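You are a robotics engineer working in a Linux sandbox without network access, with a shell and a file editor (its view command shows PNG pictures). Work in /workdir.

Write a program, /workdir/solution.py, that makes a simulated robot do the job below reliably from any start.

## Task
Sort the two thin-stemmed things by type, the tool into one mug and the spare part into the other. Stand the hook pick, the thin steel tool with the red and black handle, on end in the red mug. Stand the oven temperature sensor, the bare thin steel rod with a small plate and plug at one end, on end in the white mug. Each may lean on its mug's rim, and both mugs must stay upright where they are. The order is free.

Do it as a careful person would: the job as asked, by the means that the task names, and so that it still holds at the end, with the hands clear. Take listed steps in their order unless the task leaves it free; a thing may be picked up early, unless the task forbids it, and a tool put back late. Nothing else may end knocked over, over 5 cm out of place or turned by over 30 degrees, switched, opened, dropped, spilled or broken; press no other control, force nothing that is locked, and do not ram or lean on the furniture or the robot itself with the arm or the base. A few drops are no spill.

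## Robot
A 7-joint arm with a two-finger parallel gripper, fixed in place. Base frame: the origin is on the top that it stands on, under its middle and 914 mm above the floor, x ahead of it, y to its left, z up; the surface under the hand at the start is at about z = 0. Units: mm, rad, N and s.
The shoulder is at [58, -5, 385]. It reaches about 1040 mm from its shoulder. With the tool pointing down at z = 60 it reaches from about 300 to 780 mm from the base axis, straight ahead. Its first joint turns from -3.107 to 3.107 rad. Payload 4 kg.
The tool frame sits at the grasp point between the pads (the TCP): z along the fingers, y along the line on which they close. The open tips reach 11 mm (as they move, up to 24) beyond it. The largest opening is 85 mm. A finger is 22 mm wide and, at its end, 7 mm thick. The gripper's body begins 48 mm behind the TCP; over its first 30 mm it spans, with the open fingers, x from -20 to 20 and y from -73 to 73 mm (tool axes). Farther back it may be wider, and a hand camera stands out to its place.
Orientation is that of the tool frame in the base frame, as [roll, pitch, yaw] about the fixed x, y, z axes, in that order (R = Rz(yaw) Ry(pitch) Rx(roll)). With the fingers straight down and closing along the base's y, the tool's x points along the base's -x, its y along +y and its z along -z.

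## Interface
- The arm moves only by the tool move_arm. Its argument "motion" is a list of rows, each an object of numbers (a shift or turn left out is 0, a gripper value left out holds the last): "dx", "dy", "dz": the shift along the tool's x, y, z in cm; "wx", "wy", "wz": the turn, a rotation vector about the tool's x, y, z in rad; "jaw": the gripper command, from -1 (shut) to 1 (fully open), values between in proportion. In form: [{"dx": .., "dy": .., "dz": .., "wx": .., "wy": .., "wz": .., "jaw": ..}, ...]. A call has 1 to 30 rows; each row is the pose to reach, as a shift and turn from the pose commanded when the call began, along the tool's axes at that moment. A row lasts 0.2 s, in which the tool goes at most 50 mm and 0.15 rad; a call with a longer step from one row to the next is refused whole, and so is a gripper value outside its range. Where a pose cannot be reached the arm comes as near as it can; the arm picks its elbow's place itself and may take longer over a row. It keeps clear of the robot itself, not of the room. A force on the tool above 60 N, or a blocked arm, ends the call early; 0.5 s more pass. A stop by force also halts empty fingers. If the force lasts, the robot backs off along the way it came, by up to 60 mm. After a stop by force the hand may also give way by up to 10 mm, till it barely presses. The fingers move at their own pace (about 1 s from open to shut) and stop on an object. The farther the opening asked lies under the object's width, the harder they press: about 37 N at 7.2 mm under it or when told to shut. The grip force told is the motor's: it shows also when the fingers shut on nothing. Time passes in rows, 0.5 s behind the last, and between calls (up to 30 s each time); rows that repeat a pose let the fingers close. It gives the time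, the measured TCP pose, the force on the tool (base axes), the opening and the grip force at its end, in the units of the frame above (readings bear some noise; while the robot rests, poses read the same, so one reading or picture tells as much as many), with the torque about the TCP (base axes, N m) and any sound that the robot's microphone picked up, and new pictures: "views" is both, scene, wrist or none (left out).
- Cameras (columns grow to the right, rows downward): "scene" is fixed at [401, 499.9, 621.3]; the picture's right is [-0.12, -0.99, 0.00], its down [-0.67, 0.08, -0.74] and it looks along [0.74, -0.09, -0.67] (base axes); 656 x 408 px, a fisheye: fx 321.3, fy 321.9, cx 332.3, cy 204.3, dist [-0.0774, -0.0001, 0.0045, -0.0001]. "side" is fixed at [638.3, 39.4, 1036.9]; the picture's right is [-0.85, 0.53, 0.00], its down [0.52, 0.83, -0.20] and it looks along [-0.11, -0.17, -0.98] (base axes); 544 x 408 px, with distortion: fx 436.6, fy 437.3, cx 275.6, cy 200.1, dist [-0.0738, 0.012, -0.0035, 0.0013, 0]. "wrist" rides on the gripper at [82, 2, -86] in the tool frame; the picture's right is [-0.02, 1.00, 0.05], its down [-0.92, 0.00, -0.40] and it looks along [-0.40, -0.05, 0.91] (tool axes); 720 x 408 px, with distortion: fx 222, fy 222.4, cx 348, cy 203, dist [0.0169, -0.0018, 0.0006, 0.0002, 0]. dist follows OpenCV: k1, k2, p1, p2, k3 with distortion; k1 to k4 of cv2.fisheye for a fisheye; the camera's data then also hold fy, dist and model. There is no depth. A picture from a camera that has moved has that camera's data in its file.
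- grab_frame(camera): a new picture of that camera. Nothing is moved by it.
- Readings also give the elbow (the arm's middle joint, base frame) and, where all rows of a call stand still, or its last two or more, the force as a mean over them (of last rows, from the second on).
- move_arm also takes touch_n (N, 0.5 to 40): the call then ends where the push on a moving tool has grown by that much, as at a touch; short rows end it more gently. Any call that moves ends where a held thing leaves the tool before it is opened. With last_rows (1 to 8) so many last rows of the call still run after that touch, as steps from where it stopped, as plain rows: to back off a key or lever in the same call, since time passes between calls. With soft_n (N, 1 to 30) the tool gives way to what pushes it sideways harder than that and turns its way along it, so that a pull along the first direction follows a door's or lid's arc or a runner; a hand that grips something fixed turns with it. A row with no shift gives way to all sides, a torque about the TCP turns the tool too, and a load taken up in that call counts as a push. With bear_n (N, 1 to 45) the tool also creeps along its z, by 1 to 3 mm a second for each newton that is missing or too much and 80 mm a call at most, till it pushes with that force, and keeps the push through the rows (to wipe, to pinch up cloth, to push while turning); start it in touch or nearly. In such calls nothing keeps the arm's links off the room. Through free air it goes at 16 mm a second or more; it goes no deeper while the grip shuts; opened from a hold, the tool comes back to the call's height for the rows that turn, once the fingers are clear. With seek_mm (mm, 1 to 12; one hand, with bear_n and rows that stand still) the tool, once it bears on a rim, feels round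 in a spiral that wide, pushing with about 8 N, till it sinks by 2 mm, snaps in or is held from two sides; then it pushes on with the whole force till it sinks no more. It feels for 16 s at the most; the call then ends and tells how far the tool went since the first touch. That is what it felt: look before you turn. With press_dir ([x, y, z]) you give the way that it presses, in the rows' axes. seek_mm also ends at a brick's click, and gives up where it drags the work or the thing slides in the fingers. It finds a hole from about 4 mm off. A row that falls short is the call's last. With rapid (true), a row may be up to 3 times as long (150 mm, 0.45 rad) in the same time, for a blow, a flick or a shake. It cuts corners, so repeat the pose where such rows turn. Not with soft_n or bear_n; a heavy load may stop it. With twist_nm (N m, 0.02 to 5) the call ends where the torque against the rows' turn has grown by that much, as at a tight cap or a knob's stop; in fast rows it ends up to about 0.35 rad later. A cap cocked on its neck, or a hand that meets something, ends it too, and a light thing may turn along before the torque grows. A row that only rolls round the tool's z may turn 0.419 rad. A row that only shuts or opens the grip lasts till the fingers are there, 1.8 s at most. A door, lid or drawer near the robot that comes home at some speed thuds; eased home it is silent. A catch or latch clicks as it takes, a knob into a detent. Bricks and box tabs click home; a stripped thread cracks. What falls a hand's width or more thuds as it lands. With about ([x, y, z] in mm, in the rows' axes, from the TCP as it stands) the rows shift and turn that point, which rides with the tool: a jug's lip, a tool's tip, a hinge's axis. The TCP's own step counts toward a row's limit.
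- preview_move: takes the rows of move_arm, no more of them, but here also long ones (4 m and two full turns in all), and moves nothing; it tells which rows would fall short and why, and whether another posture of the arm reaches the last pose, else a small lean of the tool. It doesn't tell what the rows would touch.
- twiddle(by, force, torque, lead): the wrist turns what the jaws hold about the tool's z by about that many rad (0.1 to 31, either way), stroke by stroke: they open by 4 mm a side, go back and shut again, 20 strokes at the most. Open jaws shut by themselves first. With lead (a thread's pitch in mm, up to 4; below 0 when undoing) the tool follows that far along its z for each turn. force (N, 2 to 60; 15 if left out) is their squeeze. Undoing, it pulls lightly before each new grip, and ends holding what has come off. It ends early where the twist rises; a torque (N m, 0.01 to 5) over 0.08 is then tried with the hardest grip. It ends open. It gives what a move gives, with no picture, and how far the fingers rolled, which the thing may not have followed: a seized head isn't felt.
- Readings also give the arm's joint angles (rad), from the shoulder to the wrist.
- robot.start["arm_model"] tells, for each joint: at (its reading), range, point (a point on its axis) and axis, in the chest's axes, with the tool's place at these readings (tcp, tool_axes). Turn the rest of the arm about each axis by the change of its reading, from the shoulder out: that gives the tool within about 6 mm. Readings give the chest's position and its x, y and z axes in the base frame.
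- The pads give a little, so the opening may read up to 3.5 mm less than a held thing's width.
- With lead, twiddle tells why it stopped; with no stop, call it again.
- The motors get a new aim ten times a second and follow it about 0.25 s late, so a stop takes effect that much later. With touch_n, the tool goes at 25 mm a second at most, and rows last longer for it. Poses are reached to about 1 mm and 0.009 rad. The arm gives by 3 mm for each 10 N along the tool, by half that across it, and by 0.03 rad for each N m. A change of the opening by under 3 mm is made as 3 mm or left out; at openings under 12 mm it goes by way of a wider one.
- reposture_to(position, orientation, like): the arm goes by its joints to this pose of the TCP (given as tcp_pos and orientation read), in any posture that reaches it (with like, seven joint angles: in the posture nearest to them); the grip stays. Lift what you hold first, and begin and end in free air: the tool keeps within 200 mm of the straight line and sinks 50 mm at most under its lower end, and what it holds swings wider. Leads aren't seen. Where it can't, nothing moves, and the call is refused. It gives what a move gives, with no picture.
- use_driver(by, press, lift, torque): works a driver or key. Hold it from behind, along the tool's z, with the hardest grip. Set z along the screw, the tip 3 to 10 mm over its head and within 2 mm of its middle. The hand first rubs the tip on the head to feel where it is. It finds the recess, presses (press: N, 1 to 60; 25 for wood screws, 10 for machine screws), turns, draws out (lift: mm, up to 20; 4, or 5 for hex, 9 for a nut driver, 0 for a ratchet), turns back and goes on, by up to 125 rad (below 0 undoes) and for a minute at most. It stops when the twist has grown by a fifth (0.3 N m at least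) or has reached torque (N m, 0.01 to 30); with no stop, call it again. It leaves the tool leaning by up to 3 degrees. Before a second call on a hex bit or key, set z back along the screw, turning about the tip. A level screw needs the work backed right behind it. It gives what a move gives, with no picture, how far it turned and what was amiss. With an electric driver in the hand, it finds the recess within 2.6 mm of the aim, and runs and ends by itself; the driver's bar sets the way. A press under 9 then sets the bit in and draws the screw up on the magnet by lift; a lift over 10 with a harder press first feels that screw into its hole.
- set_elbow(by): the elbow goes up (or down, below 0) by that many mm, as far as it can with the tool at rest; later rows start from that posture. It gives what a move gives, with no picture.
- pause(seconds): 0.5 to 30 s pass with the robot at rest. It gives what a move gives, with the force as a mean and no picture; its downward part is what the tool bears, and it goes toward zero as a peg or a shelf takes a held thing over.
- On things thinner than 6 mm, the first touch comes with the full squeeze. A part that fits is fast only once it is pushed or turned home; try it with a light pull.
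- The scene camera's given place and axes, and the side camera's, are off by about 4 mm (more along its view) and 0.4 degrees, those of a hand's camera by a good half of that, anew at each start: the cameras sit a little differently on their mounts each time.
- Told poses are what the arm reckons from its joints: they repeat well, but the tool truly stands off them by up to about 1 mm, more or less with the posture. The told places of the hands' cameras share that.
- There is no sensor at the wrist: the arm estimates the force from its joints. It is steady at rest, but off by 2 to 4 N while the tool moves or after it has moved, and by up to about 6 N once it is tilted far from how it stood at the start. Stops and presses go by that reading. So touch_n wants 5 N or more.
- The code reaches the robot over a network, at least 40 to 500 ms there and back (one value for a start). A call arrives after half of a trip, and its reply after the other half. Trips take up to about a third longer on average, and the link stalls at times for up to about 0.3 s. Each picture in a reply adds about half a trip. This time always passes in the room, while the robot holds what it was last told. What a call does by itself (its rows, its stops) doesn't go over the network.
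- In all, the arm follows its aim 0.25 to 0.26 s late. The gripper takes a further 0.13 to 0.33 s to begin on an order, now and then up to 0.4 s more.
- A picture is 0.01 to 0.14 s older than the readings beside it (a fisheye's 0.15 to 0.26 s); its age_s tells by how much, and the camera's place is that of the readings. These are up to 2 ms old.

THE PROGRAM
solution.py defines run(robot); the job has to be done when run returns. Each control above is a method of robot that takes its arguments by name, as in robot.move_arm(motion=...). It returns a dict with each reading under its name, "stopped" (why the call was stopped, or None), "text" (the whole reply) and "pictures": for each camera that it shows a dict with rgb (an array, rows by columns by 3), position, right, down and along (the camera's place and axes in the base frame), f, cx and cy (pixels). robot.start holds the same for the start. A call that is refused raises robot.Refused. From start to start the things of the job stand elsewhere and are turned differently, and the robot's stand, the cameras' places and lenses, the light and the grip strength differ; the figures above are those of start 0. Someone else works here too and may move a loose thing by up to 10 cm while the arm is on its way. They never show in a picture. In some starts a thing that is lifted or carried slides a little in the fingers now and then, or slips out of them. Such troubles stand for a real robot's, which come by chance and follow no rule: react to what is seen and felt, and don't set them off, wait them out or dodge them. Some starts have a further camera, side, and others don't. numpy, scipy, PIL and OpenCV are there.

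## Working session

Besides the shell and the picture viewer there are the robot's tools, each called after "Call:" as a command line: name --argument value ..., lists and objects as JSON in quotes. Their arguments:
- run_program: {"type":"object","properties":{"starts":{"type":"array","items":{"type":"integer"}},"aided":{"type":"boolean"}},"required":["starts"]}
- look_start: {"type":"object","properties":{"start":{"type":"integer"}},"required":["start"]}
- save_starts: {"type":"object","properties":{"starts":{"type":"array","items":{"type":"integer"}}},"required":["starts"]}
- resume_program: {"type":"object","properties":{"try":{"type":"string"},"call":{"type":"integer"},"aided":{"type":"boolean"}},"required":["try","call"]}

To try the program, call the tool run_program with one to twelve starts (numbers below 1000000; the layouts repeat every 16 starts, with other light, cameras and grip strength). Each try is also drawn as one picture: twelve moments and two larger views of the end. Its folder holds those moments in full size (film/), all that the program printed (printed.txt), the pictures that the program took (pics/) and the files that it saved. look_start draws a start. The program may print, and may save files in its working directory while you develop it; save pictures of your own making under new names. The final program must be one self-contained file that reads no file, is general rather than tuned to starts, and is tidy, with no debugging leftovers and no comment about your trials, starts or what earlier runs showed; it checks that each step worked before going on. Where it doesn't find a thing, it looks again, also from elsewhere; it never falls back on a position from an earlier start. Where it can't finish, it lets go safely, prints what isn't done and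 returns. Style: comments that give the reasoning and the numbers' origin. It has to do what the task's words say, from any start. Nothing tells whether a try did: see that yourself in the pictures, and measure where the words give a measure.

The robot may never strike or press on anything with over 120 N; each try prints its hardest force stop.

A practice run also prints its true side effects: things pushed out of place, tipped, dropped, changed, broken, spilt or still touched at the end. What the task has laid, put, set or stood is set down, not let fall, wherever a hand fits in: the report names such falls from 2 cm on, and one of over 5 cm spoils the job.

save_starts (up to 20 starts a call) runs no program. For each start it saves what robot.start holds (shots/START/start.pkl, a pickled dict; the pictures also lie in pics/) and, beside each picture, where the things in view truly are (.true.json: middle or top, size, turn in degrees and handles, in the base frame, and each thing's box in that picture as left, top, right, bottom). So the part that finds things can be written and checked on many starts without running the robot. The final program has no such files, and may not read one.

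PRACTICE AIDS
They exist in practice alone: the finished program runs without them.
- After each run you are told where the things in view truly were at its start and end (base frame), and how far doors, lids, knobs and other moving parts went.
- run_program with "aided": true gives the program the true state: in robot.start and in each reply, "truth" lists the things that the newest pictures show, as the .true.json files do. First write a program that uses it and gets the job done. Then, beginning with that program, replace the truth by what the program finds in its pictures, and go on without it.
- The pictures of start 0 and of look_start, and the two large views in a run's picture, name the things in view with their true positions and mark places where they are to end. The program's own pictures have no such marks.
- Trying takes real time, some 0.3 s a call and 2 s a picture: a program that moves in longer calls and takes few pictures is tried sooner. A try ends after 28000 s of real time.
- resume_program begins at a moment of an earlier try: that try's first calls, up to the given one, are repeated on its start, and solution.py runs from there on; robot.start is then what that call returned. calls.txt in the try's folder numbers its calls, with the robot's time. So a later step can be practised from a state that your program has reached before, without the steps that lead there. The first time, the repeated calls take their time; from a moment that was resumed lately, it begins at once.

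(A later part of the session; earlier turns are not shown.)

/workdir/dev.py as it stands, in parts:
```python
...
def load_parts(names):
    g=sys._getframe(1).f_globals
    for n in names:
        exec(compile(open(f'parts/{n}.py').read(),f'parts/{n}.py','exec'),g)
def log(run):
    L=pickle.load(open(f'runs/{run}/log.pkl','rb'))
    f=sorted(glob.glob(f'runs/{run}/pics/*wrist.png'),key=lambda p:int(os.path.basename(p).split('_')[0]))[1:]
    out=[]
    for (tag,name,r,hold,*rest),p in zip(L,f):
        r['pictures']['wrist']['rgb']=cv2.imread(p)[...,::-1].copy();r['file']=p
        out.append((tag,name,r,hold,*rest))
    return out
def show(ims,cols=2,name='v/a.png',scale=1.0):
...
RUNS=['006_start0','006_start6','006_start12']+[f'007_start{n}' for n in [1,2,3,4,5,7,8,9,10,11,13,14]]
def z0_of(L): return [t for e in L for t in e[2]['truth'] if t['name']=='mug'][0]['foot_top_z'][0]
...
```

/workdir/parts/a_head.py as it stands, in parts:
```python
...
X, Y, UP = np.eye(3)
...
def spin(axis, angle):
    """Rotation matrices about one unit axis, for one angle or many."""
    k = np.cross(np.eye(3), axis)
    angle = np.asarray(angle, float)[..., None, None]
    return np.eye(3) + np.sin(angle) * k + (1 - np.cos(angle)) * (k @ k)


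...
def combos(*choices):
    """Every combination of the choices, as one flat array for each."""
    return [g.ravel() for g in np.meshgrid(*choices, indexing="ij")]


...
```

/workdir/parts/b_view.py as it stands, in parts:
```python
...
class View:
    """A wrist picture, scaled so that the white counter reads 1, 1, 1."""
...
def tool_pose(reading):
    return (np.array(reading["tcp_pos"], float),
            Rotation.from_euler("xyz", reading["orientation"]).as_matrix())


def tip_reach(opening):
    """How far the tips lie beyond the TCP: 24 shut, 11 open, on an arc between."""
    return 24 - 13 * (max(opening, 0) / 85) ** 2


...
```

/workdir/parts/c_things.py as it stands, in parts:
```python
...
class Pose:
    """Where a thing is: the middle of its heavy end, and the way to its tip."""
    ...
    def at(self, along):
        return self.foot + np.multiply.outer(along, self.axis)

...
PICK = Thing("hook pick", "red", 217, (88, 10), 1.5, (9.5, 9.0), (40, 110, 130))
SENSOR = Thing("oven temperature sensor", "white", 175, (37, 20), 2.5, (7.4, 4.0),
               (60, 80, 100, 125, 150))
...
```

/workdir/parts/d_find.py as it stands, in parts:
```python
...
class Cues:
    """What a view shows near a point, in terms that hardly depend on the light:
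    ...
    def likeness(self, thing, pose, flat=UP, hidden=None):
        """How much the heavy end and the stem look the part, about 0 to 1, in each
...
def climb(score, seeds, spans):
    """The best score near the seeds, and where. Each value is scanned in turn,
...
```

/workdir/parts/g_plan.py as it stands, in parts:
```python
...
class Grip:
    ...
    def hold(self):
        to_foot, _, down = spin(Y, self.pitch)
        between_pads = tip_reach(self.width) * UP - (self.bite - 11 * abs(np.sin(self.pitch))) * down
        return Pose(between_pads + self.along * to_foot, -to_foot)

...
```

```bash
cd /workdir && cat t_d2.py t_h3.py t_h4.py t_hull.py t_find.py; cat runs/007_start2/debug.txt | cut -c1-260 | head -70
```

```text
from dev import *
load_parts(['a_head','b_view','c_things','d_find','e_arm','x_truth'])
np.set_printoptions(suppress=True,precision=0,linewidth=200)
cl=climb
def climb(score,seeds,spans):
    global SC;SC=score;return cl(score,seeds,spans)
for run in RUNS:
  L=log(run);z0=z0_of(L);T=truth_upto(L,len(L));views=[];o=[]
  for k,e in enumerate(L):
    if e[0]!='survey': continue
    views.append(View(e[2]))
    if L[k+1][0]=='survey': continue
    room=Room(*find_front_edge(views,0));room.end=find_counter_end(views,room)
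    mugs=find_mugs(views,room);M=sorted([true_mug(t) for t in T.values() if t['name']=='mug'],key=lambda m:room.to_room(m.top)[1])
    room.origin[2]=np.mean([m.top[2] for m in mugs.values()])-93
    d=T['impact driver'];bit=np.r_[d['centre'][:2],z0+198]+120*heading(np.radians(d['yaw']));D=find_driver(views,room)
    x,y,a=combos(d['centre'][0]+np.arange(-20.,21,5),d['centre'][1]+np.arange(-20.,21,5),np.radians(d['yaw']+np.arange(30,331,6)))
    o.append(f"{[round(np.degrees(np.angle(np.exp(1j*(mugs[c].handle-m.handle))))) for c,m in zip(['white','red'],M)]} {D[0]:.2f}/{SC(x,y,a).max():.2f} e{np.linalg.norm(D[1]+D[2]@(120,0,198)-bit):.0f}");views=[]
  print(run[9:],*o)
from dev import *
load_parts(['a_head','b_view','c_things','d_find','e_arm','x_truth'])
turns=np.radians(np.arange(0,360,2));out,arc=heading(turns),np.radians(np.arange(-30,76,15))[:,None,None]
D=[];RS=[]
for run in RUNS:
  L=log(run);T=truth_upto(L,len(L))
  for S in surveys(L):
    views=[View(r) for r in S];room=Room(*find_front_edge(views,0));room.end=find_counter_end(views,room)
    rims=find_rims(views,room.to_base((room.end/2+50,-300,95)),(room.end/2-50,340),room.yaw,range(-18,15,3));RS.append([r[0] for r in rims])
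    for _,top in rims[:2]:
      m=min([true_mug(t) for t in T.values() if t['name']=='mug'],key=lambda m:np.linalg.norm(m.top-top));assert np.linalg.norm(m.top-top)<15;RS[-1].append(top[2]-m.top[2])
      loop=top+39*out-45*UP+32*(np.cos(arc)*out+np.sin(arc)*UP);direction=np.cos(arc)*UP-np.sin(arc)*out;V=[]
      for view in views:
        c=Cues(view,top);run_=view.project(loop+direction)-view.project(loop);angle=2*np.arctan2(run_[...,1],run_[...,0]);side=6.5*unit(np.cross(loop-view.eye,direction))
        S_=[view.sample(loop+s*side,c.image) for s in(-1,1)]
        ray=loop+np.arange(-90,91,10.)[:,None,None,None]*unit(view.eye-loop)
        hit=(post_distance(ray,top,42)<0)&(ray[...,2]>top[2]-95)
        V.append((S_[0][1]&S_[1][1],hit[10:].any(0),hit.any(0),*[v[...,0]*np.cos(angle)+v[...,1]*np.sin(angle) for v,_ in S_],*[v[...,2] for v,_ in S_]))
      D.append((m.handle,np.array(V,float)))
pickle.dump(D,open('han.pkl','wb'));RS=np.array(RS);print(np.sort(RS[:,1])[:5],np.sort(RS[:,2])[-5:],RS[:,4:].mean(),RS[:,4:].mean(1).std())
import pickle,numpy as np
from scipy import ndimage
D=pickle.load(open('han.pkl','rb'));turns=np.radians(np.arange(0,360,2))
def test(name,f):
    bad=0;mar=[]
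    for h,V in D:
        e=ndimage.gaussian_filter1d(f(*V.transpose(1,0,2,3)),2,mode='wrap');near=np.cos(turns-h)>np.cos(.3);mar.append((e[near].max()-e[~near].max())/e.std())
    mar=np.sort(mar);print(name,(mar<0).sum(),len(mar),mar[:6].round(2))
test('tube',lambda s,b,o,l,r,bl,br:(s*(l+r)).sum((0,1)))
test('tube-behind',lambda s,b,o,l,r,bl,br:(s*(1-b)*(l+r)).sum((0,1)))
test('tube-over',lambda s,b,o,l,r,bl,br:(s*(1-o)*(l+r)).sum((0,1)))
for k in(.1,.2,.3):
  test(f'tube-over-{k}',lambda s,b,o,l,r,bl,br:(s*(1-o)*(l+r-k)).sum((0,1)))
  test(f'tanh-over-{k}',lambda s,b,o,l,r,bl,br:(s*(1-o)*(np.tanh(3*(l+r))-k)).sum((0,1)))
  test(f'tanh2-over-{k}',lambda s,b,o,l,r,bl,br:(s*(1-o)*(np.tanh(5*l)+np.tanh(5*r)-2*k)).sum((0,1)))
  test(f'tanh2-behind-{k}',lambda s,b,o,l,r,bl,br:(s*(1-b)*(np.tanh(5*l)+np.tanh(5*r)-2*k)).sum((0,1)))
from dev import *
load_parts(['a_head','b_view','c_things','d_find','e_arm','x_truth'])
np.set_printoptions(suppress=True,precision=0,linewidth=200)
ims=[]
for run in RUNS:
    L=log(run);z0=z0_of(L);k=[i for i,e in enumerate(L) if e[0]=='close'][0];views=[View(e[2]) for e in L[:k] if e[0]=='survey']
    room=Room(*find_front_edge(views,0));room.end=find_counter_end(views,room);T=truth_upto(L,len(L))
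    mugs=find_mugs(views,room);M=sorted([true_mug(t) for t in T.values() if t['name']=='mug'],key=lambda m:room.to_room(m.top)[1])
    room.origin[2]=np.mean([m.top[2] for m in mugs.values()])-93
    t=time.time();occ=map_clutter(views,room);t=time.time()-t
    room.clutter=ndimage.distance_transform_edt(~occ)*6
    d=T['impact driver'];bit=np.r_[d['centre'][:2],z0+198]+np.outer([-60,100,120,140,150],heading(np.radians(d['yaw'])))
    D=find_driver(views,room);print(run[9:],[(np.linalg.norm(mugs[c].top-m.top).round().item(),round(np.degrees(np.angle(np.exp(1j*(mugs[c].handle-m.handle)))))) for c,m in zip(['white','red'],M)],'drv',round(D[0],2),(D[1]-d['centre'])[:2],(D[1]+D[2]@(120,0,198)-bit[2]),'small',room.loose(np.array([np.r_[t['centre'][:2],t['foot_top_z'][1]] for t in T.values() if t['name'] in('range knob','knob bezel','pliers')])),round(t,1))
    H=(occ*(np.arange(occ.shape[2])+1)).max(2).T[::-1];im=cv2.applyColorMap(np.uint8(H*5.5),cv2.COLORMAP_JET)[...,::-1].copy();im[H==0]=255
    im=cv2.resize(im,None,fx=2.7,fy=2.7,interpolation=0)
    for t in T.values():
        if t['name'] in(PICK.name,SENSOR.name): continue
        c=room.to_room(t['centre']+(np.array([(1,1,0),(1,-1,0),(-1,-1,0),(-1,1,0)])*t['size']/2)@spin(UP,np.radians(t['yaw'])).T)
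        c=((c-room.CORNER)/6+.5)*2.7;cv2.polylines(im,[np.int32(np.c_[c[:,0],im.shape[0]-c[:,1]])],True,(0,0,0))
    ims.append(im)
show(ims[3:],4,scale=.8)
from dev import *
load_parts(['a_head','b_view','c_things','d_find','e_arm','x_truth'])
cv2.setNumThreads(1);np.set_printoptions(suppress=True)
from multiprocessing import Pool
def one(run):
    L=log(run);z0=z0_of(L);out=[];views=[];room=None;last={}
    for k,(tag,n,r,h) in enumerate(L):
        jobs=[]
        if tag=='survey':
            views.append(View(r))
            if L[k+1][0]!='survey':
                room=Room(*find_front_edge(views,z0));room.origin[2]=z0;room.end=find_counter_end(views,room)
                jobs=[(views,th,False) for th in(SENSOR,PICK)];views=[]
        elif tag in('close','hover','laid'):
            jobs=[([View(r)],SENSOR if n==SENSOR.name else PICK,True)]
        for vs,th,near in jobs:
            t=truth_upto(L,k)[th.name];p=true_pose(th,t,z0);t0=time.time()
            F=[fit_lying(v,th,room,Pose(p.foot+(30,-40,0),p.axis) if near else None) for v in vs];sc,f=max(F,key=lambda a:a[0])
            for a,b in F:
                if np.linalg.norm(b.foot-p.foot)>50: out.append((run,k,'absent',th.name[:4],a,99,99,99,0,b))
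            d=f.at(125)-p.at(125);d0=f.at(20)-p.at(20);c=np.cross(UP,p.axis)
            out.append((run,k,tag if t['centre'][2]<z0+25 else 'absent',th.name[:4],sc,d@p.axis,d@c,d0@c,time.time()-t0,f))
    return out
if __name__=='__main__':
    R=sum(Pool().map(one,RUNS),[]);pickle.dump(R,open('find.pkl','wb'))
    for key in sorted({r[2:4] for r in R}):
        A=np.array([r[4:9] for r in R if r[2:4]==key]);ok=np.abs(A[:,1:4]).max(1)<11
        print(key,len(A),'bad',(~ok).sum(),'score',np.percentile(A[:,0],[0,10,50,100]).round(2),*(('mean',A[ok,1:4].mean(0).round(1),'sd',A[ok,1:4].std(0).round(1),'max',np.abs(A[ok,1:4]).max(0).round(1)) if ok.any() else ()),'t',A[:,4].mean().round(1))
    for r in R:
        if r[2]!='absent' and max(map(abs,r[5:8]))>=11: print(r[:4],np.round(r[4:8],2))
survey 2.8 [489.8, -1.9, 392.4] F [0.8, 0.3, -1.4] w 85.1 0.0  [] []
survey 7.8 [462.1, 301.0, 394.0] F [1.6, 2.1, -2.7] w 85.1 0.0  [] []
survey 15.1 [652.4, 231.6, 352.8] F [1.4, 1.8, -1.2] w 85.1 0.1  [] []
survey 19.9 [678.9, 12.3, 368.5] F [0.1, 3.1, -1.5] w 85.1 0.1  [] []
END 940.0000000000001
close 25.6 [730.9, -139.0, 164.1] F [1.8, 3.5, -1.5] w 85.1 0.1  [([799.0, -269.0, 5.0], 104.0, 1, [-4.0, 14.0], [44.6, -55.8, 204.3])] []
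GRIP oven temperature sensor 100 p-30 r0 b5.5 False
hover 44.7 [799.4, -270.3, 65.8] F [2.6, 2.3, 0.2] w 39.9 0.0  [([799.0, -269.0, 5.0], 104.0, 1, [-4.0, 14.0], [30.4, -0.3, 52.7])] []
near 48.7 [799.3, -270.3, 37.6] F [1.4, 1.9, -0.2] w 23.9 0.1  [([799.0, -269.0, 5.0], 104.0, 1, [-4.0, 14.0], [16.8, -0.1, 28.0])] []
touch 53.4 [799.5, -269.8, 25.8] F [1.3, 2.4, -0.5] w 24.3 0.1 stopped in row 20: the force on the tool changed by as much as was ask [([799.0, -269.0, 5.0], 104.0, 1, [-4.0, 14.0], [10.8, -0.3, 17.8])] []
hold [ 87.   -0.  -25.5] [ 86.6   0.  -26. ]
shut 56.1 [799.7, -269.9, 26.0] F [1.2, 1.8, -0.8] w 5.7 21.4  [([800.0, -269.0, 5.0], 105.0, 1, [-3.0, 14.0], [10.8, 0.5, 18.0])] []
lifted 57.7 [800.0, -270.8, 65.9] F [2.0, 2.0, -2.2] w 5.7 21.5  [([800.0, -269.0, 45.0], 105.0, 1, [37.0, 54.0], [11.6, 0.4, 17.5])] []
lift 58.5 [799.6, -270.8, 65.3] F [1.8, 2.4, -2.0] w 5.7 21.1  [([800.0, -269.0, 45.0], 105.0, 1, [36.0, 53.0], [11.2, 0.8, 17.0])] []
  posture off 0.09 9.0
  posture off 0.08 15.0
overlay 72.9 [352.7, -63.6, 66.0] F [-0.7, 1.4, -0.7] w 5.7 21.1  [([353.0, -64.0, 45.0], -89.0, 1, [37.0, 54.0], [10.5, -0.2, 18.2])] []
touch 77.8 [352.5, -64.2, 26.0] F [-1.2, 1.7, 1.8] w 5.7 21.5 stopped in row 11: the force on the tool changed by as much as was ask [([352.0, -65.0, 5.0], -89.0, 1, [-3.0, 14.0], [10.9, 0.6, 18.0])] []
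laid 81.1 [352.4, -63.6, 66.0] F [-0.7, 0.7, -0.8] w 23.9 0.0  [([352.0, -65.0, 5.0], -89.0, 1, [-4.0, 14.0], [30.7, 0.6, 52.7])] []
close 94.5 [359.9, -74.2, 180.7] F [1.0, 2.4, -1.2] w 60.0 0.0  [([352.0, -65.0, 5.0], -89.0, 1, [-4.0, 14.0], [2.4, 25.5, 174.3])] []
GRIP oven temperature sensor 125 p22 r0 b5.0 True
hover 105.0 [351.4, -17.4, 65.4] F [2.2, 3.1, -0.6] w 39.9 0.1  [([352.0, -65.0, 5.0], -89.0, 1, [-4.0, 14.0], [20.0, 0.2, 74.3])] []
near 109.0 [351.4, -18.2, 37.4] F [1.7, 2.7, 0.0] w 23.9 0.0  [([352.0, -65.0, 5.0], -89.0, 1, [-4.0, 14.0], [30.3, 0.2, 48.2])] []
touch 112.5 [350.7, -18.2, 25.7] F [1.6, 2.8, 0.0] w 23.9 0.1 stopped in row 14: the force on the tool changed by as much as was ask [([352.0, -65.0, 5.0], -89.0, 1, [-4.0, 14.0], [34.9, -0.5, 37.5])] []
hold [115.9  -0.   70.9] [116.2   0.   70. ]
shut 114.8 [350.7, -18.1, 25.9] F [1.8, 2.2, 0.3] w 5.7 21.7  [([352.0, -65.0, 5.0], -89.0, 1, [-3.0, 14.0], [34.9, -0.5, 37.7])] []
lifted 116.3 [351.5, -17.0, 65.8] F [2.2, 2.1, -1.4] w 5.7 21.1  [([353.0, -64.0, 45.0], -89.0, 1, [36.0, 54.0], [35.1, -0.8, 37.6])] []
lift 117.0 [351.0, -17.0, 65.5] F [2.2, 2.1, -1.6] w 5.7 21.7  [([352.0, -64.0, 45.0], -89.0, 1, [36.0, 54.0], [35.2, -0.3, 37.3])] []
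mug 121.9 [465.9, -65.9, 199.6] F [2.6, 2.4, -3.0] w 5.7 21.3  [([448.0, -104.0, 171.0], -131.0, 33, [134.0, 208.0], [35.1, -0.8, 36.9])] []
STAND [295.   0.]
over 131.2 [486.7, -155.6, 244.0] F [2.2, 2.4, -2.4] w 5.7 20.7  [([488.0, -158.0, 193.0], 120.0, 68, [110.0, 277.0], [34.7, 0.1, 37.5])] []
lowered 135.7 [481.0, -144.5, 150.3] F [1.7, 2.2, -0.7] w 5.7 21.9  [([483.0, -147.0, 100.0], 120.0, 68, [16.0, 183.0], [34.0, 0.6, 37.2])] []
touch 139.3 [480.8, -145.1, 140.5] F [2.5, 2.0, 0.4] w 5.7 22.0 stopped in row 15: the force on the tool changed by as much as was ask [([483.0, -147.0, 90.0], 120.0, 68, [6.0, 174.0], [34.6, 1.0, 36.9])] []
in 140.0 [480.9, -145.1, 140.4] F [1.9, 2.2, -0.4] w 5.7 21.7  [([482.0, -147.0, 90.0], 120.0, 67, [7.0, 173.0], [34.6, 0.1, 36.7])] []
back 144.2 [465.1, -117.0, 172.0] F [2.6, 2.8, -2.4] w 22.0 0.1  [([485.0, -151.0, 88.0], 120.0, 64, [6.0, 170.0], [32.8, 0.3, 86.8])] []
check 150.2 [444.7, -32.9, 289.2] F [2.3, 2.5, -1.4] w 22.0 0.1  [([485.0, -151.0, 88.0], 120.0, 64, [6.0, 170.0], [21.9, -6.9, 235.6])] []
check 155.4 [440.8, -5.5, 304.6] F [1.6, 2.7, -0.5] w 22.0 0.0  [([485.0, -151.0, 88.0], 120.0, 64, [6.0, 170.0], [-7.7, -75.7, 253.5])] []
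close 161.8 [602.7, -113.4, 196.2] F [1.6, 3.6, -2.1] w 22.0 0.1  [([697.0, -147.0, 9.0], -58.0, 23, [-5.0, 23.0], [56.1, -53.0, 197.8])] []
  posture off 0.08 14.0
  posture off 0.09 11.0
  posture off 0.1 12.0
  posture off 0.11 12.0
  posture off 0.12 12.0
GRIP hook pick 125 p0 r12 b7.2 True
hover 177.5 [715.9, -154.5, 63.6] F [1.6, 2.3, 0.7] w 39.9 0.0  [([697.0, -147.0, 9.0], -58.0, 23, [-5.0, 23.0], [16.2, -0.5, 56.0])] []
near 181.5 [710.5, -157.9, 36.6] F [1.5, 2.9, 0.4] w 22.0 0.1  [([697.0, -147.0, 9.0], -58.0, 23, [-5.0, 23.0], [16.4, 0.2, 28.2])] []
touch 185.9 [709.1, -158.9, 26.4] F [0.4, 4.0, -0.4] w 21.7 0.1 stopped in row 19: the force on the tool changed by as much as was ask [([697.0, -147.0, 9.0], -58.0, 23, [-5.0, 23.0], [16.5, -0.4, 17.9])] []
hold [124.8  -0.   18.4] [125.    0.   16.8]
shut 188.3 [708.7, -159.0, 26.3] F [0.9, 4.1, -2.1] w 4.2 18.4  [([697.0, -147.0, 10.0], -58.0, 23, [-5.0, 24.0], [16.3, -0.2, 16.7])] []
lifted 189.7 [715.8, -155.4, 65.8] F [1.0, 1.6, -1.6] w 4.2 18.7  [([705.0, -143.0, 49.0], -58.0, 23, [35.0, 63.0], [16.2, 0.9, 17.0])] []
lift 190.5 [716.0, -154.8, 65.2] F [1.0, 1.5, -1.5] w 4.2 18.6  [([704.0, -143.0, 49.0], -58.0, 23, [34.0, 63.0], [16.4, -0.6, 16.7])] []
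  posture off 0.08 11.0
mug 199.4 [523.9, 97.4, 175.8] F [1.5, 3.1, -2.2] w 4.2 18.9  [([516.0, 105.0, 155.0], -77.0, 24, [105.0, 206.0], [15.9, 0.6, 17.3])] []
STAND [250.   0.]
over 206.1 [484.0, 61.7, 234.4] F [2.7, 3.8, -2.6] w 4.2 18.1  [([482.0, 53.0, 213.0], -104.0, 72, [107.0, 319.0], [16.5, 0.4, 16.3])] []
lowered 210.6 [486.7, 73.6, 140.7] F [1.2, 3.9, -1.8] w 4.2 18.3  [([485.0, 65.0, 120.0], -104.0, 72, [14.0, 226.0], [15.9, 0.7, 15.9])] []
touch 214.3 [486.6, 73.1, 129.7] F [0.9, 3.3, -2.0] w 4.2 18.4 stopped in row 16: the force on the tool changed by as much as was ask [([484.0, 64.0, 109.0], -104.0, 71, [3.0, 215.0], [15.7, -0.0, 16.5])] []
in 215.1 [486.6, 73.1, 129.8] F [1.0, 3.5, -2.1] w 4.2 18.9  [([484.0, 64.0, 109.0], -104.0, 71, [3.0, 215.0], [15.7, -0.0, 16.6])] []
back 219.1 [497.5, 113.3, 147.0] F [2.0, 3.8, -2.5] w 22.0 0.1  [([489.0, 57.0, 106.0], -97.0, 66, [3.0, 210.0], [16.8, 6.7, 67.8])] []
  posture off 0.1 19.0
check 226.5 [506.9, 188.3, 302.8] F [2.9, 2.7, -2.4] w 22.0 0.0  [([489.0, 57.0, 106.0], -97.0, 66, [3.0, 210.0], [27.0, 19.7, 234.9])] []
check 232.1 [505.0, 156.5, 365.2] F [1.7, 3.3, -1.4] w 22.0 0.1  [([489.0, 57.0, 106.0], -97.0, 66, [3.0, 210.0], [56.1, 0.9, 272.4])] []
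```

View /workdir/start0/pics/000_scene.png

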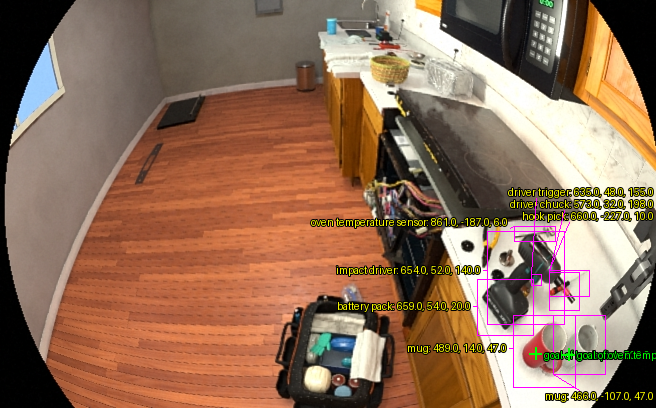

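```bash
cd /workdir && export OMP_NUM_THREADS=1 OPENBLAS_NUM_THREADS=1 && cat > t_v.py <<'E'
from dev import *
L=log(sys.argv[1]);tags=sys.argv[2].split(',')
ims=[]
for e in L:
    if e[0] in tags:
        im=e[2]['pictures']['wrist']['rgb'].copy();cv2.putText(im,e[0]+' '+os.path.basename(e[2]['file'])[:3],(5,20),0,.7,(0,255,0),2);ims.append(im)
a,b=(int(x) for x in sys.argv[3].split(':')) if len(sys.argv)>3 else (0,99)
print(len(ims));show(ims[a:b],int(sys.argv[4]) if len(sys.argv)>4 else 3,scale=float(sys.argv[5]) if len(sys.argv)>5 else .62)
E
python t_v.py 007_start2 lift,mug,over,back,check 1:13
```

```text
13
```

View /workdir/v/a.png

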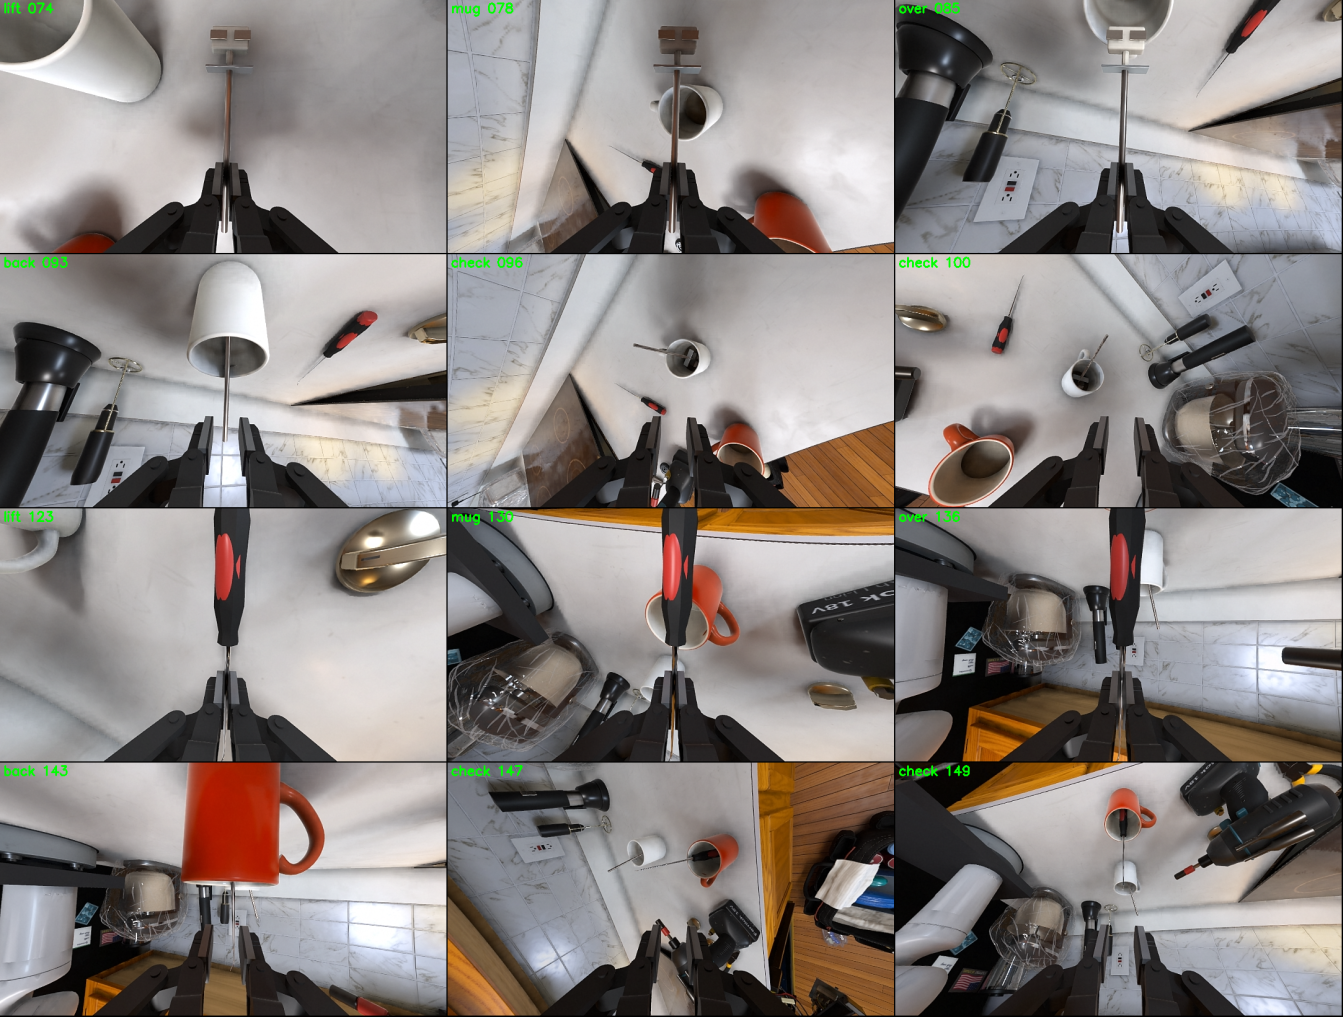

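```bash
cd /workdir && export OMP_NUM_THREADS=1 OPENBLAS_NUM_THREADS=1 && cat > t_held.py <<'E'
from dev import *
load_parts(['a_head','b_view','c_things','d_find','e_arm','x_truth'])
np.set_printoptions(suppress=True,precision=1,linewidth=200)
def fit_held(view, thing, hold):
    pivot = -hold.foot @ hold.axis + tip_reach(0)*0.7*hold.axis[2]
    cues = Cues(view, view.tcp + view.tool @ hold.at(thing.head[0]))
    def pose(aside, slide, swing):
        axis = spin(Y, swing) @ hold.axis
        return Pose(hold.at(pivot) + np.multiply.outer(aside, Y) + (axis.T * (slide - pivot)).T, axis)
    def score(aside, slide, swing):
        held = pose(aside, slide, swing)
        seen = Pose(view.tcp + held.foot @ view.tool.T, held.axis @ view.tool.T)
        head, stem = cues.likeness(thing, seen, np.cross(seen.axis, view.tool[:, 1]))
        return head + 0.2 * stem - 0.002*np.abs(slide) - 0.2*np.abs(swing)
    seeds = np.c_[tuple(combos([-2,2], [-8, 0, 8], np.linspace(-0.3,0.3,7)))]
    best, values = climb(score, seeds, (3, 8, 0.08))
    return best, pose(*values), values
for run in RUNS[int(sys.argv[1]):int(sys.argv[2])]:
    L=log(run);o=''
    for k,(tag,n,r,h) in enumerate(L):
        if h is None or r['width']<1.5 or tag=='setback': continue
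        th=SENSOR if n==SENSOR.name else PICK;hold=Pose(*h);v=View(r)
        t=[t for t in r['truth'] if t['name']==n]
        sc,f,val=fit_held(v,th,hold)
        if tag=='shut': f0=f;v0=val;o+=f'\n{run[9:]} {k} {n[:4]} a{-hold.foot@hold.axis:.0f} p{np.degrees(np.arcsin(-hold.axis[2])):.0f} [{val[0]:.0f} {val[1]:.0f} {np.degrees(val[2]):.0f}] {sc:.2f}'
        if not t: continue
        t=t[0];w=Pose(v.tcp+v.tool@hold.foot,v.tool@hold.axis)
        d=(np.array(t['centre'])-w.at(th.length/2))@v.tool;n_=np.cross(hold.axis,Y)
        if tag=='shut': d0=d;continue
        d=d-d0;e=f.foot-f0.foot
        o+=f' | {tag[:3]} {sc:.2f} {e@hold.axis:.0f},{e@n_:.0f}'+(f' T{d@hold.axis:.0f},{d@n_:.0f}' if np.abs(d).max()>2.3 else '')
    print(o[1:])
E
python t_held.py 0 15
```

```text
0 12 oven a67 p15 [-2 -1 -13] 0.84 | lif 0.93 -0,-3 | ove 0.44 1,-4
0 19 oven a134 p22 [-1 -1 -2] 1.01 | lif 1.21 0,0 | mug 0.99 0,0 | ove 1.28 0,-1 | in 0.18 9,16 T-1,-6
0 30 hook a125 p-0 [-0 -2 -1] 0.94 | lif 1.02 1,-8 | mug 0.88 3,-14 | ove 0.91 1,-9 | in -0.14 17,13
6 13 oven a60 p-0 [-1 -0 -2] 0.71 | lif 0.69 1,2 | ove 0.78 -1,2
6 20 oven a140 p38 [0 -0 -0] 1.20 | lif 1.03 -2,-3 | mug 1.15 -2,-10 | ove 1.18 -1,-10 | in 0.59 1,-1
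6 31 hook a125 p0 [-1 -0 -0] 0.76 | lif 0.86 0,-1 | mug 0.76 0,-11 | ove 0.52 16,-12 | in -0.12 15,-8
12 6 oven a48 p-30 [1 -1 -6] 0.45 | lif 0.44 0,-1 | ove 0.42 -2,4
12 13 oven a140 p38 [0 -3 -2] 1.29 | lif 1.23 3,4 | mug 1.11 1,0 | ove 1.17 2,1 | in 0.66 2,6
12 24 hook a125 p-0 [0 -0 -6] 0.92 | lif 0.98 -0,-1 | mug 0.91 0,-3 | ove 0.93 -1,-0 | in -0.03 8,4
1 7 oven a60 p-0 [-2 -2 1] 0.79 | lif 0.72 -0,0 | ove 0.77 -1,1
1 14 oven a134 p22 [-2 -0 2] 0.97
1 24 oven a134 p22 [-2 3 5] 0.90
1 34 oven a134 p22 [-2 -0 3] 1.07 | lif 1.27 0,0
1 44 oven a60 p0 [-1 -2 5] 0.57 | lif 0.94 0,-0 | ove 0.81 2,-6
1 51 oven a137 p30 [-3 0 0] 0.79 | lif 1.07 -0,-1 | mug 1.17 0,-1 T2,-3 | ove 1.20 1,3 T1,-2 | in 0.29 0,-1
1 62 hook a125 p0 [-1 -2 0] 0.91 | lif 0.98 -1,1 | mug 0.66 -0,-0 | ove 0.58 0,-4 | in -0.08 18,-10
2 7 oven a88 p-30 [-3 4 2] 0.60 | lif 0.54 0,0 | ove 0.70 -1,1
2 14 oven a134 p22 [-3 6 -1] 0.88 | lif 0.95 -0,0 | mug 0.73 -2,2 | ove 0.94 1,1 | in 0.18 14,-8
2 25 hook a125 p0 [-2 6 -4] 0.83 | lif 0.89 0,-2 | mug 0.81 0,-5 | ove 0.74 -0,-1 | in -0.13 6,-3
3 7 oven a48 p-30 [0 -6 -6] 0.49 | lif 0.58 -0,0 | ove 0.64 0,7
3 14 oven a139 p38 [-1 0 2] 1.10 | lif 1.15 -2,-2 | mug 1.06 -3,-1 | ove 1.13 -2,-2 | in 0.59 -2,6
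3 25 hook a125 p0 [-1 -3 -3] 0.89 | lif 1.00 0,-1 | mug 0.82 -0,2 | ove 0.84 -0,2 | in -0.12 20,-7
4 7 oven a134 p22 [-3 2 -2] 0.69
4 17 oven a134 p22 [-0 4 -0] 0.83 | lif 0.97 -0,0 | mug 0.86 -1,-3 | ove 1.08 -3,-13 T-1,-2 | in 0.14 -1,-23
4 28 hook a128 p8 [-2 1 -2] 0.83 | lif 0.95 1,-8 | mug 0.84 0,-7 | ove 0.52 1,-12 | in 0.23 22,3
5 7 oven a80 p0 [-5 2 -9] 0.61 | lif 0.73 -0,2
5 17 oven a125 p-0 [3 -3 -17] 0.45 | lif 0.50 4,27 | mug 0.59 2,-5 | ove 0.66 5,26 | in 0.02 -2,40
5 28 hook a125 p-0 [-2 3 -3] 0.84 | lif 0.94 -1,-2 | mug 0.54 2,-20 | ove 0.77 -2,-18 T-4,6 | in -0.10 12,5 T-4,5
7 7 oven a54 p-15 [1 -1 -0] 0.63 | lif 0.78 -0,-0 | ove 0.70 -0,-5
7 14 oven a54 p-15 [1 -1 1] 0.73 | lif 0.72 -1,-1
7 24 oven a54 p-15 [1 -0 1] 0.66 | lif 0.76 -0,-1 | ove 0.73 1,-1
7 31 oven a74 p-15 [1 1 0] 0.73 | lif 0.79 -0,0 | ove 0.83 0,0
7 38 oven a60 p-0 [1 1 1] 0.74
7 48 oven a93 p-15 [1 -0 1] 0.83 | lif 0.99 0,0 | ove 0.94 0,-0
7 55 hook a125 p-0 [0 -0 -2] 0.89 | lif 0.99 0,-1 | mug 0.91 1,-9 | ove 0.81 -1,-10 | in -0.27 17,5
8 7 oven a48 p-30 [-0 1 1] 0.58 | lif 0.53 1,-1 | ove 0.66 3,-2
8 14 oven a134 p22 [-1 -0 -6] 0.91 | lif 1.06 -0,-1 | mug 0.62 2,1 | ove 1.00 0,1 | in 0.11 6,-26
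8 25 hook a125 p-0 [-1 3 -6] 0.81 | lif 0.87 1,-3 | mug 0.62 1,-2 | ove 0.75 2,-10 | in -0.06 12,12
9 7 oven a54 p-15 [1 2 -6] 0.56 | lif 0.68 -2,3 | ove 0.62 -5,-0
9 14 oven a129 p8 [4 15 0] 0.43 | lif 0.70 -10,-37
9 24 oven a131 p15 [2 0 -6] 0.66 | lif 0.84 0,1
9 34 oven a129 p8 [3 6 -1] 0.48 | lif 0.68 0,-36 | mug 0.73 0,-36 | ove 0.81 -2,-29 T1,-6 | in 0.07 -6,2 T1,-5
9 45 hook a125 p-0 [1 2 -9] 0.79 | lif 0.86 0,-1
9 55 hook a140 p38 [-0 -1 -1] 0.91
9 65 hook a137 p30 [0 -1 1] 0.96
9 75 hook a137 p30 [-0 -2 0] 0.96 | lif 0.95 -0,-0 | mug 0.85 0,-7 | ove 0.92 0,-8 | in -0.01 12,14
10 7 oven a48 p-30 [2 -3 2] 0.62 | lif 0.69 1,-1 | ove 0.71 -1,-0
10 21 oven a140 p38 [2 1 1] 1.32 | lif 1.40 0,-0 | mug 1.55 -1,-2 | ove 1.42 0,-3 | in 0.47 -0,7
10 32 hook a125 p-0 [2 -1 -1] 0.94 | lif 0.98 1,-7 | mug 0.91 1,-5 | ove 0.86 0,-3 | in -0.16 15,1
11 14 oven a48 p-30 [-1 -0 -6] 0.46 | lif 0.57 -2,5 | ove 0.42 0,13
11 21 oven a134 p22 [-1 -0 -1] 0.48 | lif 0.76 2,-27 | mug 0.49 9,-12 | ove 0.79 3,-25 | in 0.17 9,-10
11 32 hook a125 p-0 [-0 2 -6] 0.87 | lif 0.94 1,-2 | mug 0.88 0,-2 | ove 0.69 0,-3 | in -0.18 9,13
13 7 oven a60 p0 [-1 -2 3] 0.61 | lif 0.49 1,-2 | ove 0.50 1,-4
13 14 oven a134 p22 [-1 6 3] 0.69 | lif 0.86 -18,-20 | mug 0.70 -6,-8 | ove 1.07 -10,-6 T0,-5 | in 0.07 -1,-23 T-1,-5
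13 25 hook a125 p-0 [-2 -2 1] 0.83
13 35 hook a125 p-0 [-2 -3 4] 0.81 | lif 0.93 0,-6 | mug 0.83 0,-10 | ove 0.74 -1,-12 | in 0.18 30,15
14 14 oven a48 p-30 [0 1 0] 0.83 | lif 0.87 -1,0
14 24 oven a125 p-0 [-2 -1 11] 0.36 | lif 0.57 -0,-13 | mug 0.46 5,-62 | ove 0.49 6,-41 | in 0.05 -4,-23 T-6,-3
14 35 hook a125 p-0 [0 -0 -1] 0.89 | lif 0.99 1,-8 | mug 0.87 1,-10 | ove 0.80 1,-15 | in -0.13 18,-18
```

```bash
cd /workdir && export OMP_NUM_THREADS=1 OPENBLAS_NUM_THREADS=1 && cat > t_held0.py <<'E'
from dev import *
load_parts(['a_head','b_view','c_things','d_find','e_arm','x_truth'])
np.set_printoptions(suppress=True,precision=1,linewidth=200)
# true in-hand pose changes, from the truth's yaw, tilt, centre and z extent
out=[]
for run in RUNS:
    L=log(run);carry=None;z0=z0_of(L)
    for k,(tag,n,r,h) in enumerate(L):
        if h is None or r['width']<1.5 or tag=='setback': continue
        t=[t for t in r['truth'] if t['name']==n]
        if tag=='shut': carry=[];out.append((run,k,n,h,carry))
        if t: carry.append([tag,r,t[0]])
res=[]
for run,k,n,h,carry in out:
    th=SENSOR if n==SENSOR.name else PICK;t0=carry[0][2];p0,R0=tool_pose(carry[0][1]);best=None
    for sg in(1,-1):
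        B0=R0.T@spin(UP,np.radians(t0['yaw']))@(spin(X,sg*np.radians(t0['tilt'])) if t0['tilt']>3 else spin(Y,np.radians(-1.)))
        tot=0;A=[]
        for tag,r,t in carry:
            p,R=tool_pose(r);a=np.radians(np.arange(-40,40,.25));B=R@spin(Y,a)@B0
            yaw=np.arctan2(B[:,1,0],B[:,0,0]);tilt=np.degrees(np.arccos(B[:,2,2]));ext=np.abs(B[:,2,:])@t['size']
            e=(np.degrees(np.angle(np.exp(1j*(yaw-np.radians(t['yaw'])))))*np.hypot(B[:,0,0],B[:,1,0]))**2+(tilt-t['tilt'])**2+.5*(ext-np.ptp(t['foot_top_z']))**2
            tot+=e.min();A.append((a[e.argmin()],e.min()))
        if best is None or tot<best[0]: best=(tot,A)
    hold=Pose(*h);o=f'{run[9:]} {k} {n[:4]} tilt{t0["tilt"]} {t0["size"]}';items=[]
    for (tag,r,t),(a,e) in zip(carry,best[1]):
        p,R=tool_pose(r);ax=spin(Y,a)@hold.axis;c=(np.array(t['centre'])-p)@R*(1,0,1);f=Pose(c-ax*t['size'][0]/2,ax)
        if tag=='shut': f0=f
        d=f.foot-f0.foot;g=f.at(125)-f0.at(125);n_=np.cross(hold.axis,Y)
        if tag!='shut': o+=f' | {tag[:3]} {np.degrees(a):.0f}d {d@hold.axis:.0f},{d@n_:.0f} g{g@n_:.0f}'+(f' e{e:.0f}' if e>4 else '')
        items.append((tag,r,(f.foot,f.axis)))
    res.append((run,k,n,h,items))
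    if len(carry)>3: print(o)
pickle.dump(res,open('held.pkl','wb'))
E
python t_held0.py
```

```text
0 19 oven tilt1 [175.0, 40.0, 14.0] | lif -2d 0,-4 g1 | mug 0d 0,-1 g-1 | ove 0d 0,-0 g-1 | in -7d -0,-17 g-2
0 30 hook tilt24 [217.0, 21.0, 22.0] | lif 0d 0,-0 g-0 | mug 0d -0,0 g0 | ove -0d -1,-1 g0 | in -0d -1,-1 g-0
6 20 oven tilt1 [175.0, 40.0, 14.0] | lif 0d 0,-0 g-0 | mug -3d -0,-7 g0 | ove -4d -0,-8 g1 | in -3d 0,-6 g-0
6 31 hook tilt23 [217.0, 21.0, 22.0] | lif 0d -1,0 g-0 | mug -4d -0,-6 g2 e5 | ove -3d -0,-4 g2 | in -3d -0,-3 g2
12 13 oven tilt1 [175.0, 40.0, 14.0] | lif -2d -1,-0 g-0 | mug 0d -1,3 g-2 | ove 0d -1,3 g-2 | in 1d -1,5 g-2
12 24 hook tilt23 [217.0, 21.0, 22.0] | lif -0d -0,-0 g0 | mug 0d 0,1 g1 | ove 0d 0,1 g0 | in 2d -1,3 g0
1 51 oven tilt1 [175.0, 40.0, 14.0] | lif 0d 0,3 g-2 | mug -0d 2,0 g-4 | ove -1d 1,-1 g-3 | in -0d 1,1 g-3
1 62 hook tilt23 [217.0, 21.0, 22.0] | lif 0d 0,-0 g-0 | mug 2d -1,5 g-1 | ove -0d -1,-1 g-0 | in 1d -1,2 g-1
2 14 oven tilt1 [175.0, 40.0, 14.0] | lif 0d -0,1 g0 | mug 0d 0,1 g1 | ove 0d 0,1 g-0 | in 1d 1,3 g0
2 25 hook tilt23 [217.0, 21.0, 22.0] | lif 0d -0,1 g-0 | mug 0d 0,0 g-1 | ove 0d -0,1 g0 | in 1d 1,2 g-0
3 14 oven tilt1 [175.0, 40.0, 14.0] | lif 0d -0,3 g-2 | mug -0d 0,2 g-2 | ove 0d -0,4 g-1 | in 1d -1,6 g-1
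3 25 hook tilt23 [217.0, 21.0, 22.0] | lif 0d -0,0 g0 | mug 0d -0,1 g0 | ove -0d 1,-1 g0 | in -0d 1,-0 g0
4 17 oven tilt1 [175.0, 40.0, 14.0] | lif -2d -1,0 g0 | mug 0d -1,4 g-1 | ove -3d -1,-3 g-2 | in -3d -1,-2 g-1
4 28 hook tilt23 [217.0, 21.0, 22.0] | lif -0d 0,0 g0 | mug -3d 1,-6 g1 | ove -4d 1,-6 g1 | in -3d 1,-6 g1
5 17 oven tilt1 [175.0, 40.0, 14.0] | lif 0d -0,0 g1 | mug -1d -0,-2 g1 e18 | ove -1d -0,-3 g1 | in -1d 1,-2 g1 e5
5 28 hook tilt23 [217.0, 21.0, 22.0] | lif -0d 0,0 g1 | mug -6d 1,-13 g2 | ove -14d -1,-20 g10 | in -14d -0,-21 g9
7 55 hook tilt23 [217.0, 21.0, 22.0] | lif 0d 0,0 g0 | mug -3d 0,-6 g0 | ove -6d -0,-10 g2 | in -5d -1,-9 g2
8 14 oven tilt1 [175.0, 40.0, 14.0] | lif -2d 0,-1 g-1 | mug 0d 1,3 g-2 | ove 0d 1,3 g-2 | in 2d 1,6 g-2
8 25 hook tilt23 [217.0, 21.0, 22.0] | lif 0d 1,-0 g-0 | mug 0d -0,0 g-1 | ove 0d 0,-1 g-1 | in 1d 0,1 g-1
9 34 oven tilt1 [175.0, 40.0, 14.0] | lif -2d 1,-4 g1 | mug 0d -0,0 g-0 | ove -6d 1,-15 g-2 | in -6d 1,-14 g-1
9 75 hook tilt157 [217.0, 21.0, 22.0] | lif 0d -1,0 g0 | mug -3d -1,-7 g-0 e47 | ove -2d -0,-4 g-0 | in -2d -0,-5 g-0
10 21 oven tilt1 [175.0, 40.0, 14.0] | lif 0d -0,3 g-2 | mug -1d 0,1 g-2 | ove -1d 0,1 g-2 | in -0d 1,3 g-2
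10 32 hook tilt23 [217.0, 21.0, 22.0] | lif 0d -0,-0 g-0 | mug -0d -1,-1 g0 | ove 0d -1,1 g-0 | in 0d -0,-0 g-0
11 21 oven tilt1 [175.0, 40.0, 14.0] | lif -2d -1,-1 g-1 | mug 0d -1,3 g-2 | ove 0d -2,4 g-1 | in 2d -2,7 g-2
11 32 hook tilt23 [217.0, 21.0, 22.0] | lif 0d -1,-0 g-0 | mug 0d 1,-1 g-1 | ove 0d 0,0 g-1 | in 0d 0,-0 g-1
13 14 oven tilt6 [175.0, 40.0, 14.0] | lif -4d 0,1 g0 | mug 3d 0,8 g-7 | ove -2d 0,-3 g-7 | in -2d -1,-2 g-6
13 35 hook tilt68 [217.0, 21.0, 22.0] | lif 0d -0,-0 g-0 | mug -2d 0,-4 g-0 | ove -6d -1,-11 g2 | in -6d -0,-12 g2
14 24 oven tilt1 [175.0, 40.0, 14.0] | lif 0d -1,-1 g-1 | mug -2d 0,-4 g1 | ove -4d -2,-8 g1 | in -7d -5,-14 g2
14 35 hook tilt23 [217.0, 21.0, 22.0] | lif 0d -1,-0 g-0 | mug -4d -0,-8 g0 | ove -4d -0,-8 g-0 | in -4d -0,-8 g1
```

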